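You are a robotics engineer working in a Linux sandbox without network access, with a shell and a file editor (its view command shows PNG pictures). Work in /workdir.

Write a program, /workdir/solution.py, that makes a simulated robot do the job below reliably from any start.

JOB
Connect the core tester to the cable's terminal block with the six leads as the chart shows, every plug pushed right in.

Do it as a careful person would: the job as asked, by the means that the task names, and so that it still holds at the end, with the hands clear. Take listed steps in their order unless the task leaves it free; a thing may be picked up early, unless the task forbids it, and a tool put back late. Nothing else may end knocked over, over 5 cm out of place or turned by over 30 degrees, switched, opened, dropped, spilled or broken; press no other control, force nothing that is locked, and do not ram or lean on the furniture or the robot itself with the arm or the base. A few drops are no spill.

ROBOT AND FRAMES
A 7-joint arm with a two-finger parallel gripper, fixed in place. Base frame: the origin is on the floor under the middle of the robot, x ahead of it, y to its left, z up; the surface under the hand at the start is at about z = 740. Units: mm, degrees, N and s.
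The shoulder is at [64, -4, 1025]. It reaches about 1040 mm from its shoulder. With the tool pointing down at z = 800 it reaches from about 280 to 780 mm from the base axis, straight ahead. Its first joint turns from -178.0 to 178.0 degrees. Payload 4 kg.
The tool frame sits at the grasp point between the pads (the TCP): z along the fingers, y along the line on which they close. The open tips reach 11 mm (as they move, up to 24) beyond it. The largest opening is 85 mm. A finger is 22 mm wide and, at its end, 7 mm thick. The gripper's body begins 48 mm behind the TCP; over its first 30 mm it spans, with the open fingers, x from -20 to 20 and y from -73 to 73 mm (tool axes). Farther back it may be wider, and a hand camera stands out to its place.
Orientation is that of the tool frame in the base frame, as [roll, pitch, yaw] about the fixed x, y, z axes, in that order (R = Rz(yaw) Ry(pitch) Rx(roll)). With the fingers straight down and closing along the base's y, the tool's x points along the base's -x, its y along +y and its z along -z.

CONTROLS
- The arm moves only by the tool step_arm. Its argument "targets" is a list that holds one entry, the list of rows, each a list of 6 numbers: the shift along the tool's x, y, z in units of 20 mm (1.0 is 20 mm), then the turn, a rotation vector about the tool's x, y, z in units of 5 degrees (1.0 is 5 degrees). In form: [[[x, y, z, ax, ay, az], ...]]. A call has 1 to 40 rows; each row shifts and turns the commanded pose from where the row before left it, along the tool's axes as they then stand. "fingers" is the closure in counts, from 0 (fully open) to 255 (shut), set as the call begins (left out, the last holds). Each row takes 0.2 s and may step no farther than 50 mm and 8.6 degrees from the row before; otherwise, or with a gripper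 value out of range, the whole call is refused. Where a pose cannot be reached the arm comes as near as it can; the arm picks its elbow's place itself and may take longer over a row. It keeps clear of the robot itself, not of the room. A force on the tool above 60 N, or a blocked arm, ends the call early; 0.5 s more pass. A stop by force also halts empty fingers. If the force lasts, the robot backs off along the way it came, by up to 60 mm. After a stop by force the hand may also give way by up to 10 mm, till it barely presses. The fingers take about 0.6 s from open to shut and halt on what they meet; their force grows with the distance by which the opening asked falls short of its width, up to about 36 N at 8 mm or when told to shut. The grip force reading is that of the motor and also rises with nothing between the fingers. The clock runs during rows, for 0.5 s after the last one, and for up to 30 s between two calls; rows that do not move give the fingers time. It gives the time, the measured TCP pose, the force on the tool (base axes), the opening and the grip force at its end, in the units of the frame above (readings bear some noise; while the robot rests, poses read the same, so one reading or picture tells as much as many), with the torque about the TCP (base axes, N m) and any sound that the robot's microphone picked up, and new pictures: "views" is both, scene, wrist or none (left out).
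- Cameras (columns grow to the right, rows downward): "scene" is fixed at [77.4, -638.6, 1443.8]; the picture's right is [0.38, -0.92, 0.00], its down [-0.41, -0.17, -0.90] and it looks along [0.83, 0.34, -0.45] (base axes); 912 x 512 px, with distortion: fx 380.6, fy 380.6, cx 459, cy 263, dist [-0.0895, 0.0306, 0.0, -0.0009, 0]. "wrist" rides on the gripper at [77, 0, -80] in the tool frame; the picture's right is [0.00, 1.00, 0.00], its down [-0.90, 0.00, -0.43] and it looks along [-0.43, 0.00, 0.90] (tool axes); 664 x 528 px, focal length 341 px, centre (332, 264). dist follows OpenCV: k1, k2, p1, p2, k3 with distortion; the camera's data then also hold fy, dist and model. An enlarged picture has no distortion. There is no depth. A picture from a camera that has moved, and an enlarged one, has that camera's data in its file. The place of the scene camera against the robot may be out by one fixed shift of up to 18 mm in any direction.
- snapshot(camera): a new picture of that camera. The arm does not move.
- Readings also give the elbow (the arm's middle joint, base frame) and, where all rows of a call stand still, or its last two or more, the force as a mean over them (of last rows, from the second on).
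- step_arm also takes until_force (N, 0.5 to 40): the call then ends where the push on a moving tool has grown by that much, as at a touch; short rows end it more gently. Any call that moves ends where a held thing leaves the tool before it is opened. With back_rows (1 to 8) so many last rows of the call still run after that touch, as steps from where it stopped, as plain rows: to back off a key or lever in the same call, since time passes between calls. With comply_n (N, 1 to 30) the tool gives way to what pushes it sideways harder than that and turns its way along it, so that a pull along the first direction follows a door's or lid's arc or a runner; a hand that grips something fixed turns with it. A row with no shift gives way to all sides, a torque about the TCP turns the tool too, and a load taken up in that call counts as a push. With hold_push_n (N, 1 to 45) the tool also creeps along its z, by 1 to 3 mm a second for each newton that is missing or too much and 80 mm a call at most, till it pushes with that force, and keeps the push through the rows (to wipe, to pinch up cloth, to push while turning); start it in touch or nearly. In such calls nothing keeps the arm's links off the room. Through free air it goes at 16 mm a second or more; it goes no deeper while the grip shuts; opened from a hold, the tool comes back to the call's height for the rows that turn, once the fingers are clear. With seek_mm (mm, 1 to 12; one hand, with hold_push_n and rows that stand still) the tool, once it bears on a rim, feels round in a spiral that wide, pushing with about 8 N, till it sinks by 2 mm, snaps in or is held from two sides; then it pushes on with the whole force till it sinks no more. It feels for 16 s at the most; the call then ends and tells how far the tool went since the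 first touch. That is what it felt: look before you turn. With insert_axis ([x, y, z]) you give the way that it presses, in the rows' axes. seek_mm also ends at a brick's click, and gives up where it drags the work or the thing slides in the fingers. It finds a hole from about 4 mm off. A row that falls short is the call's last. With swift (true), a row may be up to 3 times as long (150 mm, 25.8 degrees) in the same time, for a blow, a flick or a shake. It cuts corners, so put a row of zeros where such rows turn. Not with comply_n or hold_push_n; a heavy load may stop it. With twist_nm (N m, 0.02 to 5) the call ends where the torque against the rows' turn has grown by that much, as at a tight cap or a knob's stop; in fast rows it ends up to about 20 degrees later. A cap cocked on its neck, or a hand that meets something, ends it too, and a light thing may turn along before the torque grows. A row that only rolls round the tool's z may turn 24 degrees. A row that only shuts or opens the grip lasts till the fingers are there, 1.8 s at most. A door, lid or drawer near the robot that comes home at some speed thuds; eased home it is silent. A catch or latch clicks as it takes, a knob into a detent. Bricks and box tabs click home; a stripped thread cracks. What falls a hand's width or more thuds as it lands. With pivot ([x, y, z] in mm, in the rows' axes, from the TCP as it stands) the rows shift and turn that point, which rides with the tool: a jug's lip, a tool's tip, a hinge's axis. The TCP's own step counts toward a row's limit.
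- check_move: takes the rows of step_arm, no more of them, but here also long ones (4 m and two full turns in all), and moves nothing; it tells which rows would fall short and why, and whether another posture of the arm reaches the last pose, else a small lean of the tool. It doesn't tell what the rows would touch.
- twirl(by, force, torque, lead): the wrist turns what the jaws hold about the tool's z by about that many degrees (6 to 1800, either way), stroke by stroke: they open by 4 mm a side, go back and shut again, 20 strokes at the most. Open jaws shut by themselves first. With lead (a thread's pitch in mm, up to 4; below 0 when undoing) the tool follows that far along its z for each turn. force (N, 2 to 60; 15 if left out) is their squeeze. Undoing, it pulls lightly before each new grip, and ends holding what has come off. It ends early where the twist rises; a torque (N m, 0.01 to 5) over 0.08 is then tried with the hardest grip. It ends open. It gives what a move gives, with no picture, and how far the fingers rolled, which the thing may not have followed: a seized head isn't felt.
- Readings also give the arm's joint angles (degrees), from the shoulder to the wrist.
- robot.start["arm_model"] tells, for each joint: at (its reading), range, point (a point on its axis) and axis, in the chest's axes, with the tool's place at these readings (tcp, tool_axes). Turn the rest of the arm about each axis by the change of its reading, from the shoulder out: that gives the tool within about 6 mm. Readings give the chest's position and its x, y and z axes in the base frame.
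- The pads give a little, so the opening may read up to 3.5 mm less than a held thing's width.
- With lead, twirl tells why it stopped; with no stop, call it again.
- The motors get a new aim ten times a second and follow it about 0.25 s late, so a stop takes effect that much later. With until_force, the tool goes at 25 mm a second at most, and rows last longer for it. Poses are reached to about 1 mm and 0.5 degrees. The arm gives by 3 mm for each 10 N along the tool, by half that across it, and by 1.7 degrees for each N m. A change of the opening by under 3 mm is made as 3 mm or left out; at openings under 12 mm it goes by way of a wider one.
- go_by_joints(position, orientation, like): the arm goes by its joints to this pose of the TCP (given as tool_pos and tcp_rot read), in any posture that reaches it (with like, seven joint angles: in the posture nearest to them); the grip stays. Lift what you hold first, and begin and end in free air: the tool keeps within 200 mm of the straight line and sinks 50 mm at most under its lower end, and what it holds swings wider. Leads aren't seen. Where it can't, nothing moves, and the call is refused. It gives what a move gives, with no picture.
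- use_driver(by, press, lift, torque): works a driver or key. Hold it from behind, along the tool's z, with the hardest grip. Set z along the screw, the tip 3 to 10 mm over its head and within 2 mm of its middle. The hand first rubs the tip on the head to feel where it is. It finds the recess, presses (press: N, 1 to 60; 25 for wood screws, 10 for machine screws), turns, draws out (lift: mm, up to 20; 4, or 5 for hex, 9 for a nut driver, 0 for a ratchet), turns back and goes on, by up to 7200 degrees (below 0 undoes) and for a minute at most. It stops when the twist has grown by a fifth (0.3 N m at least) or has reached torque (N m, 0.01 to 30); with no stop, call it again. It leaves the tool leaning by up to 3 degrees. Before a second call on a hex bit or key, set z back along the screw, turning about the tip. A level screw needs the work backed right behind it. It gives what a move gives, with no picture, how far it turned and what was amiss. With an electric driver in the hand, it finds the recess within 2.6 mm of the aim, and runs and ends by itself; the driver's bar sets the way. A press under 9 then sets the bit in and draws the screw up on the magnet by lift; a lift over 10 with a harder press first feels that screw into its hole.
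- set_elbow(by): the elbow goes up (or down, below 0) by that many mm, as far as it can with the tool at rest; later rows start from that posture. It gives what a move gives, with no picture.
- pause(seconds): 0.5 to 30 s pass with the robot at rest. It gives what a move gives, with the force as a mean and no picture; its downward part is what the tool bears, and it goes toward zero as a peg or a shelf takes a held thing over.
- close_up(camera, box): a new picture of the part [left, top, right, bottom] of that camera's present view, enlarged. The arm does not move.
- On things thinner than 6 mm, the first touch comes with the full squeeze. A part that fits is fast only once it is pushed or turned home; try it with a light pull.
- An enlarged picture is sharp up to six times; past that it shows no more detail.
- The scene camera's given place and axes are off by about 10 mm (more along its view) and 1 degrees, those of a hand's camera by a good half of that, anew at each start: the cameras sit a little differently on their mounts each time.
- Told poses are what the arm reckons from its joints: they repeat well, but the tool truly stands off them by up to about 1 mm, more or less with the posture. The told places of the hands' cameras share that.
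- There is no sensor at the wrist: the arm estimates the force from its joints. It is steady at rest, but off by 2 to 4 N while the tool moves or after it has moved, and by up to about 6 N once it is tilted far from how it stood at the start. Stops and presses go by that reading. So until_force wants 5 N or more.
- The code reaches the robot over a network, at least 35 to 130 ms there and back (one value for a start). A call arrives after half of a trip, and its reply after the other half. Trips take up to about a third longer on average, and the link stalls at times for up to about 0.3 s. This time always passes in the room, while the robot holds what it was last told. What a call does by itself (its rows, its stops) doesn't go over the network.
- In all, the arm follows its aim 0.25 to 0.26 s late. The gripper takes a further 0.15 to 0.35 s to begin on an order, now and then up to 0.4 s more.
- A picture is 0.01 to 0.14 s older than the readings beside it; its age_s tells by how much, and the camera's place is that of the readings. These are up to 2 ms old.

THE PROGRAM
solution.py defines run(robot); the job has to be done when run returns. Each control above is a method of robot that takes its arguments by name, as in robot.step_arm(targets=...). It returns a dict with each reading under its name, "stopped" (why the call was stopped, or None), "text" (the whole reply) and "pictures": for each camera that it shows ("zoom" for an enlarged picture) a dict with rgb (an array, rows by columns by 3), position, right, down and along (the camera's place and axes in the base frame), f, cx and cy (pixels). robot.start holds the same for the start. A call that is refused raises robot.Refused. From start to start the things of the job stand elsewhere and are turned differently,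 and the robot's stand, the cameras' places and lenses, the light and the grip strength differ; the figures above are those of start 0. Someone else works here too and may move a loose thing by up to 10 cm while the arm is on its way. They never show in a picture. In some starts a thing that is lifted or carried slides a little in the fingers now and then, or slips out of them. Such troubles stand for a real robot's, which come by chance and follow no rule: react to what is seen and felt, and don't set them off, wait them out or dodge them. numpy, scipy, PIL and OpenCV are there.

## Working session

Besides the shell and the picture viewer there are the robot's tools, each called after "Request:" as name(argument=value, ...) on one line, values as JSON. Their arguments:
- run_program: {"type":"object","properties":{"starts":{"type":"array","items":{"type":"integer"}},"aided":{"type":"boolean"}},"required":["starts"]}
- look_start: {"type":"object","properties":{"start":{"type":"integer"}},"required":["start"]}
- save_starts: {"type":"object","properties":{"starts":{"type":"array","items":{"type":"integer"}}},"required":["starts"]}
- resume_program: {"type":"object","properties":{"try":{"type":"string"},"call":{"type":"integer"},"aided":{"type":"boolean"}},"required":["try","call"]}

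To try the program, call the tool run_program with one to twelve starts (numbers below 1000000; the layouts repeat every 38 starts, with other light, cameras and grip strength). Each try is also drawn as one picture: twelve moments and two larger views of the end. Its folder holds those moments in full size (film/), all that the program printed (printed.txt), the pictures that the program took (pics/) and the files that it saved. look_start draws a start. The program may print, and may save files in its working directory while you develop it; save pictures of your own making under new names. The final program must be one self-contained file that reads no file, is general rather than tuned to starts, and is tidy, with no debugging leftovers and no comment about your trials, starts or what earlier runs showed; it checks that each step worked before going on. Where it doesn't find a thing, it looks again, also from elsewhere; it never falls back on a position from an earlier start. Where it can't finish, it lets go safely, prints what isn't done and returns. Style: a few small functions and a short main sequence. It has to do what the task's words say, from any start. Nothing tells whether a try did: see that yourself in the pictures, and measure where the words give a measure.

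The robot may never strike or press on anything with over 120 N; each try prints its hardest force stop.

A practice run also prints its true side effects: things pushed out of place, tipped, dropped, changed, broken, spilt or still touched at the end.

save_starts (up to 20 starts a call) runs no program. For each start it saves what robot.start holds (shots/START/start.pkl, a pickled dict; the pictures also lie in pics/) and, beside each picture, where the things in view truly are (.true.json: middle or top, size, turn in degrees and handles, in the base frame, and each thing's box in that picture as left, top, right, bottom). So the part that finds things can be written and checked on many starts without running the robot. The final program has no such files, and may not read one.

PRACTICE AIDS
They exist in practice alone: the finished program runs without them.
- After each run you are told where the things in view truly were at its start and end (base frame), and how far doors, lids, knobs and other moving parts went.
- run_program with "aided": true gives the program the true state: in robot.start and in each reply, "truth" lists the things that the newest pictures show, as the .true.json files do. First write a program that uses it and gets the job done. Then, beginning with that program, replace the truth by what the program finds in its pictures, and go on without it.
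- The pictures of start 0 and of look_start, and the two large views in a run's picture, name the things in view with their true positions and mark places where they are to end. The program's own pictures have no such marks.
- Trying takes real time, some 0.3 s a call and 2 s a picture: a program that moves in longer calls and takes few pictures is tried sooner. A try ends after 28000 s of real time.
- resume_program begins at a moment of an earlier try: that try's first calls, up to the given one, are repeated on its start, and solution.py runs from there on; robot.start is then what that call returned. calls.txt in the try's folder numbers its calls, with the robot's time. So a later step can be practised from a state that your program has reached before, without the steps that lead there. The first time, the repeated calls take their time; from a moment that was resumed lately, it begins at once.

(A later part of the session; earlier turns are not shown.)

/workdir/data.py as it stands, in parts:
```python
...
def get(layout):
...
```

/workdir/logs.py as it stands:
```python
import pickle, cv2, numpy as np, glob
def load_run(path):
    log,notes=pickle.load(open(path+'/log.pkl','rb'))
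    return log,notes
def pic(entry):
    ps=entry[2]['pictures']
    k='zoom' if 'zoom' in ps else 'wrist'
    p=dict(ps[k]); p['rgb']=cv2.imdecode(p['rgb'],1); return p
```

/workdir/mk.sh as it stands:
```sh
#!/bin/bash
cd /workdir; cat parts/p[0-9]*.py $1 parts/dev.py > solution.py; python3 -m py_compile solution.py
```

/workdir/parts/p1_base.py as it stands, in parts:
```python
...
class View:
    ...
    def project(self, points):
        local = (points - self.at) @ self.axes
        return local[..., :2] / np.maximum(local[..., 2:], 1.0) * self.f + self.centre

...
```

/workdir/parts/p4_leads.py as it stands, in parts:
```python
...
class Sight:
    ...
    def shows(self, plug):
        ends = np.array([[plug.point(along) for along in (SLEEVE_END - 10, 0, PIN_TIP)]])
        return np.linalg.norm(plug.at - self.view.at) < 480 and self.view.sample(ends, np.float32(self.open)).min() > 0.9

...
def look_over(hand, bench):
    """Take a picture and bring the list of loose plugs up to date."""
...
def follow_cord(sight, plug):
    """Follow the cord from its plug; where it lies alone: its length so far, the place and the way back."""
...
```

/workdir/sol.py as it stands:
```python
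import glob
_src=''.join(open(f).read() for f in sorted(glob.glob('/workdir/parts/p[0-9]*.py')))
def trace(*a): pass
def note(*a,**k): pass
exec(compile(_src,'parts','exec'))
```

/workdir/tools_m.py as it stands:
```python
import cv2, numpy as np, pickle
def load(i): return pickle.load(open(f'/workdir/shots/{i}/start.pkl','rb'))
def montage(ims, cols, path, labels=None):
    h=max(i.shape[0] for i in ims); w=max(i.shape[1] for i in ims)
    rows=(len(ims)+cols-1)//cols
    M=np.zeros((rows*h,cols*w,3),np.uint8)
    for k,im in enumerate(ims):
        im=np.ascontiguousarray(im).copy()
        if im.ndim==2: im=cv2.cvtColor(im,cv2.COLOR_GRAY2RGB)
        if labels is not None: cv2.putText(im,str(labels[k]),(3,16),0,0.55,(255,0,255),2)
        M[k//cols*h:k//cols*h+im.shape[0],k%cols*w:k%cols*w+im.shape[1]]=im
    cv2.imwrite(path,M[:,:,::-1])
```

```bash
cd /workdir && cat parts/p5_sockets.py parts/p6_main.py parts/dev.py; cat t_plan.py; cat sm.py; cat ins.py
```

```text
# ---------------------------------------------------------------- plugging in

CARRY_Z, STAND_OFF = BENCH + 92, 8.0
HOME = PIN_TIP - BODY_FRONT


def carry(hand, bench, goal):
    """Take the held plug to a pose before its socket, keeping low. False where it did not get there."""
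    start = hand.pose
    lifts = [raised(start.shifted(-back * ahead(start.heading)), CARRY_Z) for back in (30, 0)]
    lift = next((p for p in lifts if route_is_free(bench, [start, p], 14, 4)), lifts[-1])
    forward, left, _ = bench.frame.local(lift.at)
    near, routes = raised(goal.shifted(-20 * ahead(goal.heading)), CARRY_Z - 10), []
    for lane, tilt in ((-105, 12.0), (-140, 8.0), (-180, 2.0)):
        out = Pose(bench.frame.point(min(forward, lane), left, CARRY_Z - BENCH), lift.heading, tilt)
        before = Pose(bench.frame.point(lane, bench.frame.local(goal.at)[1], CARRY_Z - BENCH), goal.heading, tilt)
        routes += [[lift, out, before, near], [lift, replace(out, heading=goal.heading), before, near]]
    route = next((r for r in routes if route_is_free(bench, r, 14, 4)), routes[0])
    return hand.move(lift, speed=80) and holds_plug(hand) and hand.reach(*route[1:], goal, speed=130) and holds_plug(hand)


def set_down(hand, bench, hold):
    """Lay the plug on the bench again, if it is still in the fingers."""
    if holds_plug(hand):
        lying = Pose(hand.at * [1, 1, 0] + UP * (BENCH + 28), hand.pose.heading, 12.0)
        back = raised(hand.pose.shifted(-50 * ahead(hand.pose.heading)), CARRY_Z)
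        lying = plan_laying(lying, bench, hold.plug, 15.0, lying.heading) or lying.shifted(-100 * ahead(lying.heading))
        hand.move(back, raised(lying, CARRY_Z), lying.shifted(15 * UP), speed=100)
        hand.move(lying, speed=25, until_force=8)
    expect(bench, hold.plug, hand.at)
    let_go(hand, 24.0)


def sight_hole(view, socket):
    """The socket, set right by where its dark hole shows in the picture; None where it does not."""
    grid = np.arange(-80, 81) / 10
    face = view.sample(socket.point(left=-grid[None], up=-grid[:, None])).min(2)
    radius = np.hypot(*np.meshgrid(grid[40:-40], grid[40:-40]))
    rim, hole = np.exp(-((radius - 2.9) / 0.25) ** 2), np.exp(-((radius - 2.0) / 0.4) ** 2)
    scores = cv2.matchTemplate(np.log(np.float32(face) + 25), np.float32(rim / rim.sum() - hole / hole.sum()), cv2.TM_CCORR)
    down, right = np.array(np.unravel_index(scores.argmax(), scores.shape)) / 10 - 4
    trace("   hole", round(float(scores.max()), 2), "right", round(right, 1), "down", round(down, 1))
    return Panel(socket.point(left=-right, up=-down), socket.heading) if scores.max() > 0.55 else None


def look_in_hand(hand, hold, socket):
    """An enlarged picture of the held plug before the socket, and the hold as it shows there."""
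    guess = hold.plug_with(hand.measured)
    view = hand.look_at(np.array([guess.point(SLEEVE_END - 3), socket.at]))
    image = shading_free(view.rgb)

    def fitted(plug):
        return fit_plug(view, image, plug, [1.5, 0.5, 0.7, 2, 4, 8], flanks=False)

    best = max((fitted(replace(guess, roll=roll)) for roll in (0, 15, 30)), key=lambda plug: plug.fit)
    slid = max((fitted(replace(guess, roll=best.roll).moved([along, 0, 0.12 * abs(pitch), 0, pitch, 0]))
                for along, pitch in product((-7, -3.5, 0, 3.5, 7), (-24, -12, 0, 12, 24))), key=lambda plug: plug.fit)
    trace("   held", ((best.at - guess.at) @ guess.axes).round(1), "p", round(best.pitch - guess.pitch, 1), "fit", round(best.fit, 2), "slid", ((slid.at - guess.at) @ guess.axes).round(1), round(slid.pitch - guess.pitch, 1), round(slid.fit, 2), "SLID" * int(slid.fit > best.fit + 0.06))
    best = slid if slid.fit > best.fit + 0.06 else best
    note("held", guess=guess, best=best, socket=socket)
    return view, Hold(best, hand.measured)


def advance(hand, hold, socket, depth, **options):
    """Move the pin's tip along the socket's axis, making up for what the arm stands off it."""
    hand.move(hand.pose.shifted(socket.point(depth) - socket.point(*hold.tip(hand, socket))), **options)


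def enter(hand, hold, socket):
    """Aim the pin at the socket and slide it in, again after a miss. The hold, and whether it is in."""
    for _ in range(4):
        view, hold = look_in_hand(hand, hold, socket)
        hole = sight_hole(view, socket) or socket
        if not holds_plug(hand) or abs(hold.plug_with(hold.pose_for(hole, 0)).pitch) > 7:
            break
        hand.move(hold.pose_for(hole, -STAND_OFF + 2), speed=30)
        advance(hand, hold, hole, -4.0, speed=20)
        advance(hand, hold, hole, -1.5, speed=15)
        trace("   at", hold.tip(hand, hole).round(1))
        advance(hand, hold, hole, 8.0, speed=10, until_force=9)
        trace("   in", hold.tip(hand, hole).round(1))
        if hold.tip(hand, hole)[0] > 4.5:
            return hold, holds_plug(hand)
        view, hold = look_in_hand(hand, hold, hole)
        tip = hold.plug.point(PIN_TIP)
        touch = view.on_plane(view.project(tip), hole.at, ahead(hole.heading))
        if np.linalg.norm(touch - tip) < 5:
            hold = Hold(replace(hold.plug, at=hold.plug.at + touch - tip), hold.pose)
        trace("MISS")
        hand.move(hand.pose.shifted(-(STAND_OFF + 5) * ahead(hole.heading)), speed=30)
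        hand.reach(hold.pose_for(hole, -STAND_OFF - 3), speed=30)
    return hold, False


def push_home(hand, hold, socket):
    """Push till the plug has snapped in and goes no deeper, then ease off. Whether it snapped.

    The wrist gives under the load; aiming up and tilting by as much keeps the push straight.
    """
    way, start, idle, snapped = ahead(socket.heading), hand.pose, hand.force, False
    rise, relief, strain = 0.1 + np.tan(np.radians(start.tilt)), np.zeros(3), 0.0
    for step in range(1, 22):
        before, after_snap = hold.tip(hand, socket)[0], snapped
        lead = max(strain, 0) + 2.0 * (strain > 1.5)
        aim = Pose(start.at + 4.0 * step * way + rise * lead * UP + relief, start.heading, start.tilt + 0.12 * lead)
        free = hand.move(aim, speed=14)
        depth, load, strain = hold.tip(hand, socket)[0], hand.force - idle, (hand.pose.at - hand.at) @ way
        push, side_load = -load @ way, load - (load @ way) * way
        relief += (side_load - np.clip(side_load, -2, 2)) * [0.3, 0.3, 0.12]
        snapped = snapped or "snap" in str(hand.reading.get("heard"))
        trace("   push", round(depth, 1), round(push, 1), (load @ ahead(socket.heading + 90)).round(), load[2].round(), round(hand.measured.tilt - start.tilt, 1))
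        if not free or (after_snap and depth - before < 1.3 and push > 12) or depth > HOME + 5.5 or push > 48:
            break
    hand.move(start.shifted(((hand.at - start.at) @ way + 2) * way), speed=40)
    return snapped


def seen_in_socket(view, socket, colour):
    """The plug as it shows in the socket, or None."""
    image, guess = shading_free(view.rgb), Plug(colour, socket.point(-BODY_FRONT), socket.heading)
    fits = [fit_plug(view, image, guess.moved([-out, 0, 0, 0, 0, roll]), [3, 0.7, 0.3, 2, 2, 8], pin=False)
            for out in (0, 3, 6, 10) for roll in (0, 15, 30)]
    best = max(fits, key=lambda plug: plug.fit)
    trace("   seat", socket.local(best.at).round(1), round(best.fit, 2))
    note("seat", best=best, socket=socket)
    return best if best.fit > 0.6 else None


def stands_out(plug, socket):
    return socket.local(plug.at)[0] < -BODY_FRONT - 1.8


def press_shoulder(hand, bench, plug, socket):
    """Take an entered plug by its sleeve, where it cannot slide through the fingers, and push it home."""
    axes = tool_axes(socket.heading, 15.0)
    pose = Pose(plug.point(SHOULDER_AT - 1.5) - 2.5 * UP - axes @ [-11, 0, finger_reach(8)], socket.heading, 15.0)
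    trace("PRESS", plug.colour)
    travel(hand, bench, pose.shifted(45 * UP), 20.0)
    come_down(hand, pose, 20.0)
    push_home(hand, Hold(plug, hand.measured.shifted(1.5 * ahead(socket.heading))), socket)
    let_go(hand, 22.0)


def make_sure(hand, bench, colour, end, snapped=True):
    """Look at a plug from just above, and press it again while it is not right in."""
    socket = bench.socket(colour, end)
    for _ in range(3):
        view = hand.look_at(socket.point(np.array([-55.0, 0.0])))
        plug = seen_in_socket(view, socket, colour)
        if plug is None and sight_hole(view, socket):
            return False
        if snapped and (plug is None or not stands_out(plug, socket)):
            return True
        press_shoulder(hand, bench, plug or Plug(colour, socket.point(-BODY_FRONT - 6), socket.heading), socket)
        snapped = True
    return True


def end_for(bench, plug):
    """A lead's first plug goes to the farther box only where that will not drag its twin along."""
    ends = sorted(bench.open_ends(plug.colour), key=lambda end: np.linalg.norm(bench.panels[end].at - plug.at))
    twin = twin_of(bench, plug) or plug
    slack = np.linalg.norm(bench.socket(plug.colour, ends[-1]).at - twin.at) < 375 and bench.frame.local(twin.at)[0] < -40
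    return ends[-1] if slack else ends[0]


def connect(hand, bench, hold):
    """Carry the held plug to its socket and push it in."""
    colour, end = hold.plug.colour, end_for(bench, hold.plug)
    socket = bench.socket(colour, end)
    trace("connect", colour, end)
    entered = carry(hand, bench, hold.pose_for(socket, -STAND_OFF))
    if entered:
        hold, entered = enter(hand, hold, socket)
    if not entered:
        set_down(hand, bench, hold)
        return False
    snapped = push_home(hand, hold, socket)
    let_go(hand, 22.0)
    if not make_sure(hand, bench, colour, end, snapped):
        expect(bench, hold.plug, hand.at)
        return False
    bench.plugged.add((colour, end))
    return True


def check_all(hand, bench):
    """Look at every plug once more; one that has come out counts as loose again."""
    for end, panel in enumerate(bench.panels):
        travel(hand, bench, Pose(panel.point(-45, 0, 110), panel.heading, 10.0), 30.0)
        view = hand.look()
        plugs = {colour: seen_in_socket(view, bench.socket(colour, end), colour) for colour in COLOURS}
        for colour, plug in plugs.items():
            socket = bench.socket(colour, end)
            if plug is None or stands_out(plug, socket):
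                trace("RECHECK", colour, end)
                travel(hand, bench, Pose(socket.point(-35, 0, 60), socket.heading, 15.0), 22.0)
                if not make_sure(hand, bench, colour, end):
                    bench.plugged.remove((colour, end))
    return len(bench.plugged) == 2 * len(CHART)


# ---------------------------------------------------------------- the job

def wire_up(hand, bench):
    for spot in SURVEY_SPOTS:
        inspect(hand, bench, bench.frame.point(*spot))
    for _ in range(36):
        if len(bench.plugged) == 2 * len(CHART) and check_all(hand, bench):
            return
        plug = next_plug(hand, bench)
        trace("next", plug.colour, bench.frame.local(plug.at).round(), round(wrap(plug.heading - bench.frame.heading)), "t", hand.reading["time_s"])
        if bench.failures_near(plug) < 2 and plan_grasp(bench, plug):
            hold = pick_up(hand, bench, plug)
            if hold and connect(hand, bench, hold):
                continue
            trace("FAILED", plug.colour, "held" if hold else "not held")
        else:
            tow(hand, bench, plug)
        bench.failures.append((plug.colour, plug.at))
    raise GiveUp("too many attempts failed")


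def run(robot):
    hand = Hand(robot)
    bench = Bench(*find_panels(hand))
    note('bench', mount=hand.mount, panels=[(p.at, p.heading) for p in bench.panels])
    try:
        wire_up(hand, bench)
    except GiveUp as reason:
        print("Not done:", reason)
    travel(hand, bench, Pose(bench.frame.point(-60, 0, 230), bench.frame.heading, 25.0), 30)
    hand.look(); note("end")


# ---- development wrapper
import pickle, time as _time
class _Spy:
    def __init__(s, robot):
        s._r=robot; s.start=robot.start; s.Refused=robot.Refused; s.log=[]; s.t0=_time.time(); s.rec('start',{},robot.start)
    def rec(s,name,kw,r):
        d={k:v for k,v in r.items() if k!='pictures'}
        d['pictures']={c:{k:(v if k!='rgb' else cv2.imencode('.jpg',v,[1,97,cv2.IMWRITE_JPEG_SAMPLING_FACTOR,cv2.IMWRITE_JPEG_SAMPLING_FACTOR_444])[1]) for k,v in p.items()} for c,p in r.get('pictures',{}).items()}
        s.log.append((name,kw,d))
        if name=='step_arm':
            odd=[f'{k}: {v}'[:110] for k,v in r.items() if k not in ('stopped','text','time_s','tool_pos','tcp_rot','ft_force','torque','grip_width','grasp_force','joint angles','elbow','chest position','chest axes','truth','pictures','mean force') and 'joints allow' not in k]
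            trace(f"      #{len(s.log)-1} t{r['time_s']} n{len(kw['targets'][0])}",r['tool_pos'],r['tcp_rot'],'F',r['ft_force'],'w',r['grip_width'],'J',[round(j) for j in r['joint angles']],*odd)
    def __getattr__(s,name):
        f=getattr(s._r,name)
        def g(**kw):
            r=f(**kw); s.rec(name,kw,r); return r
        return g
NOTES=[]
_TRACE=open('trace.txt','w') if __name__!='sol' else None
def trace(*a):
    if _TRACE: print(*a,file=_TRACE,flush=True)
def note(tag,**kw): NOTES.append((len(SPY.log)-1,tag,{k:({a:b for a,b in vars(v).items() if a!='sight'} if hasattr(v,'__dataclass_fields__') else v) for k,v in kw.items()}))
_run=run
def run(robot):
    global SPY
    SPY=_Spy(robot)
    try: _run(SPY)
    finally:
        pickle.dump((SPY.log,NOTES),open('log.pkl','wb')); print('real',round(_time.time()-SPY.t0))
# offline: plans on the stored surveys
from data import *
import sol, time
from sol import *
class FH:
    def __init__(s,v,r): s.v=v; s.at=np.array(r['tool_pos']); s.axes=Rotation.from_euler('xyz',r['tcp_rot'],degrees=True).as_matrix(); s.width=4
    def look(s): return s.v
    def __getattr__(s,n): return lambda *a,**k: 0.0
for L in range(38):
    bench,views,plugs,mount,log=get(L)
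    S=[look_over(FH(v,r),bench) for tag,kw,v,r in views if tag=='survey']
    E=sorted(bench.loose,key=lambda p:effort(bench,p))
    out=[]; t0=time.time()
    for p in E:
        g=plan_grasp(bench,p)
        if g is None:
            plan=next((q for s in S if (q:=plan_tow(bench,s,p))),None)
            out.append(p.colour[0].upper()+(str(bench.frame.local(p.at)[:2].round().astype(int).tolist())+'>'+str(bench.frame.local(plan[2])[:2].round().astype(int).tolist()) if plan else '!').replace(' ',''))
        else: out.append(p.colour[0])
    if L<14 or any('!' in o for o in out): print(L,len(E),' '.join(out),round(time.time()-t0,1))
# one line per event of a batch
import sys,re,glob
from vw import *
for d in sorted(glob.glob('/workdir/runs/'+sys.argv[1]),key=lambda d:int(d.split('start')[1])):
    out=[]
    for l in open(d+'/trace.txt'):
        w=l.split()
        if not w: continue
        if w[0]=='next': cur=w[1][0]
        if w[0]=='connect': out.append(w[1][0]+w[2])
        if w[0]=='tow': out.append('T'+w[1][0])
        if w[0]=='no': out.append('NOTOW'+w[3][0])
        if w[0]=='FAILED': out.append('F'+w[1][0]+('h' if w[2]=='held' else ''))
        if w[0] in('MISS','PRESS','RECHECK'): out.append(w[0])
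        if w[0]=='refused': out.append('REFUSED')
        if 'SLID' in l: out.append('SLID')
        if 'left the tool' in l: out.append('LOST')
        elif 'out of reach' in l: out.append('OOR'+w[0])
        elif w[0][0]=='#' and 'stopped' in l: out.append('stop'+w[0])
        if 'heard' in l and 'snap' not in l: out.append('['+l.split('heard: ')[1][:12].strip()+']')
    try:
        log,notes,bench,mount=load(d.split('/')[-1])
        T=[t for t in log[-1][2].get('truth',[]) or [] if 'plug' in t['name']]
        dep=[min((bench.socket(t['name'].split()[0],e).local(np.array(t['centre'])) for e in (0,1)),key=np.linalg.norm) for t in T]
        res=f"n={len(T)} u={min([x[0] for x in dep]):.1f}..{max([x[0] for x in dep]):.1f} off={max([np.hypot(*x[1:]) for x in dep]):.1f}" if T else ''
    except Exception as e: res=repr(e)
    s=int(d.split('start')[1]); print(s,f'(L{s%38})',res,' '.join(out))
import sys,re,glob
from vw import *
for d in sorted(glob.glob('/workdir/runs/'+sys.argv[1])):
    log,notes,bench,mount=load(d.split('/')[-1])
    T=[t for t in log[-1][2].get('truth',[]) if 'plug' in t['name']]
    print(d[-10:], 'truth u,z',[(t['name'][0],*(np.round(min([p.local(np.array(t['centre'])) for p in bench.panels],key=lambda l:abs(l[1])),1)[[0]]).tolist()) for t in sorted(T,key=lambda t:-bench.frame.local(np.array(t['centre']))[1])])
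    txt=open(d+'/trace.txt').read()
    for blk in txt.split('\nconnect ')[1:]:
        blk=blk.split('\nnext')[0]
        out=blk.split('\n')[0].ljust(9)
        for l in blk.split('\n')[1:]:
            l=l.strip()
            if l.startswith('hole'): out+=' H'+','.join(l.split()[1::2])
            if l.startswith('at '): out+=' at'+re.sub(r'\s+',' ',l[3:])
            if l.startswith('push'): out+=' '+'/'.join(str(round(float(x))) if k else x for k,x in enumerate(l.split()[1:]))
            if 'heard' in l: out+=' *'+l.split('heard: ')[1][:8]
            if l.startswith('seat'): out+=' S'+l.split('[')[1].split()[0]
        print(out)
```

```bash
cd /workdir && ./mk.sh; time python3 t_plan.py 2>&1 | tail -30 | cut -c1-260; cat data.py | head -50; cat vw.py
```

```text
0 13 g w g O[-83,253]>[-158,248] Y[92,-267]>[-156,-66] O[-76,271]>[-159,246] y R[86,337]>[-155,219] W[-13,-306]>[-179,-358] B[5,418]>[-138,163] Y! R[90,375]>[-151,227] B! 0.3
1 12 o g o r g b r Y[89,-318]>[-149,-382] b w Y[110,-350]>[-150,-393] w 0.1
2 12 o o g w g b R[71,253]>[-140,350] w y b R[72,291]>[-149,346] y 0.1
3 12 o r W[16,-242]>[-94,-338] o g b W[4,-280]>[-152,-295] r b y G[-63,-236]>[-159,-294] y 0.1
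4 12 g o w g o r B[-31,403]>[-149,499] W[-112,-354]>[-148,-466] b y R[79,414]>[-90,492] y 0.1
5 12 g o g b O[-107,269]>[-201,270] Y[-37,-421]>[-140,-527] y b w R[116,277]>[-77,371] r w 0.1
6 12 g o g o r W[46,-248]>[-146,-369] b y r W[51,-286]>[-149,-364] B[71,393]>[-149,274] y 0.1
7 7 g g w O! Y[106,-315]>[-32,-458] w y 0.1
8 12 g o g o Y[124,-275]>[-151,-297] W[22,-382]>[-150,-378] R[108,370]>[-137,378] w B[10,446]>[-143,383] Y[111,-310]>[-143,-311] b R[127,403]>[-138,369] 0.2
9 12 o G[-143,-191]>[-180,-138] o w G[-143,-214]>[-181,-148] y y W[-17,-373]>[-151,-504] r b r b 0.1
10 12 g o o r w y G[-86,-288]>[-161,-207] b w r y B[22,484]>[-152,461] 0.1
11 12 r g o r b y G[-115,-241]>[-156,-349] W[66,-280]>[-140,-348] w b O[5,306]>[-141,450] y 0.1
12 12 g g y b O[68,279]>[-152,202] o W[-2,-371]>[-139,-368] y b R[-78,273]>[-152,201] W[10,-407]>[-121,-362] R[-78,311]>[-148,206] 0.1
13 12 g o g o r w w y R[74,389]>[-91,515] b y B[-82,450]>[-158,497] 0.0
34 12 g o g o W[97,-249]>[-144,-387] y B! W[104,-287]>[-150,-242] y B! R[82,377]>[-112,383] R[93,413]>[-246,460] 0.2
from logs import *
import sol, numpy as np
DIRS={}
for d in sorted(glob.glob('/workdir/runs/00[789]_start*')+glob.glob('/workdir/runs/010_start*')):
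    DIRS[int(d.split('start')[1])%38]=d
def get(layout):
    log,notes=load_run(DIRS[layout])
    b=[kw for i,t,kw in notes if t=='bench'][0]
    import os
    if os.path.exists(DIRS[layout]+'/cal.pkl'): b['mount'],b['panels']=pickle.load(open(DIRS[layout]+'/cal.pkl','rb'))
    bench=sol.Bench(*[sol.Panel(np.array(a),h) for a,h in b['panels']])
    views=[(t,kw,sol.View(pic(log[i]),b['mount']),log[i-1][2]) for i,t,kw in notes if t in('survey','close')]
    T={}
    for e in log:
        for t in e[2].get('truth',[]) or []:
            if 'plug' in t['name']: T[(t['name'],tuple(np.round(t['centre'],0)))]=t
    plugs=[]
    for t in T.values():
        if not any(p['name']==t['name'] and np.linalg.norm(np.subtract(p['centre'],t['centre']))<4 for p in plugs): plugs.append(t)
    return bench,views,plugs,b['mount'],log
import sys
from logs import *
from tools_m import montage
import sol
from sol import *
def load(run):
    d=glob.glob(f'/workdir/runs/{run}')[0]
    log,notes=load_run(d)
    b=[kw for i,t,kw in notes if t=='bench'][0]
    bench=Bench(*[Panel(np.array(a),h) for a,h in b['panels']])
    return log,notes,bench,b['mount']
def top(view,bench,scale=2.0):
    u=np.arange(170,-330,-scale); v=np.arange(580,-580,-scale)
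    P=bench.frame.point(u[:,None],v[None],4.0)
    im=view.sample(P); im[(P-view.at)@view.axes[:,2]<10]=0
    return im
def tops(run,lo=0,hi=9999,cols=3,path='/workdir/tmp/m.png',raw=False):
    log,notes,bench,mount=load(run); ims=[];lab=[]
    for i,t,kw in notes:
        if t in('sight','end') and lo<=i<=hi:
            v=View(pic(log[i]),mount)
            if raw or v.at[2]>950:
                ims.append(cv2.resize(v.rgb[:400],(500,301)) if raw else top(v,bench)); lab.append(f"#{i} t{log[i-1][2].get('time_s')}")
    montage(ims,cols,path,lab)
def draw(view,p,col,im):
    pts,_=outline(view,p)
    for q in view.project(p.at+pts@p.axes.T): cv2.circle(im,(int(q[0]*4),int(q[1]*4)),8,col,-1,cv2.LINE_AA,2)
def zooms(run,tag,lo=0,hi=9999,cols=4,n=12,path='/workdir/tmp/m.png',w=400):
    log,notes,bench,mount=load(run); ims=[];lab=[]
    for i,t,kw in notes:
        if t==tag and lo<=i<=hi:
            v=View(pic(log[i]),mount); im=v.rgb.copy()
            draw(v,Plug(**kw['best']),(255,0,255),im)
            q=v.project(kw['socket']['at']); cv2.drawMarker(im,(int(q[0]),int(q[1])),(0,255,255),0,14,1)
            ims.append(cv2.resize(im,(w,int(w*528/664)),interpolation=cv2.INTER_AREA)); lab.append(f"#{i} {kw['best']['fit']:.2f}")
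    montage(ims[:n],cols,path,lab)
real	0m54.258s
user	0m54.779s
sys	0m2.252s
```

```bash
cd /workdir && cat > t_cord.py <<'E'
from data import *
import sol, sys
from sol import *
from tools_m import montage
class FH:
    def __init__(s,v,r): s.v=v; s.at=np.array(r['tool_pos']); s.axes=Rotation.from_euler('xyz',r['tcp_rot'],degrees=True).as_matrix(); s.width=4
    def look(s): return s.v
    def __getattr__(s,n): return lambda *a,**k: 0.0
ims=[];lab=[]
for L in map(int,sys.argv[1:]):
    bench,views,plugs,mount,log=get(L)
    S=[look_over(FH(v,r),bench) for tag,kw,v,r in views if tag=='survey']
    S=sorted(S,key=lambda s:-sum(s.shows(p) for p in bench.loose))[:2]
    for s in S:
        im=s.view.rgb.copy()
        for p in bench.loose:
            if s.shows(p):
                for l,a,h in follow_cord(s,p):
                    q=s.view.project(a); cv2.circle(im,(int(q[0]),int(q[1])),2,(255,0,255) if l<150 else (0,0,0),-1)
        ims.append(im[:400]); lab.append(str(L))
montage(ims,2,'tmp/m.png',lab)
E
python3 t_cord.py 0 8 34
```

```text
(no output)
```

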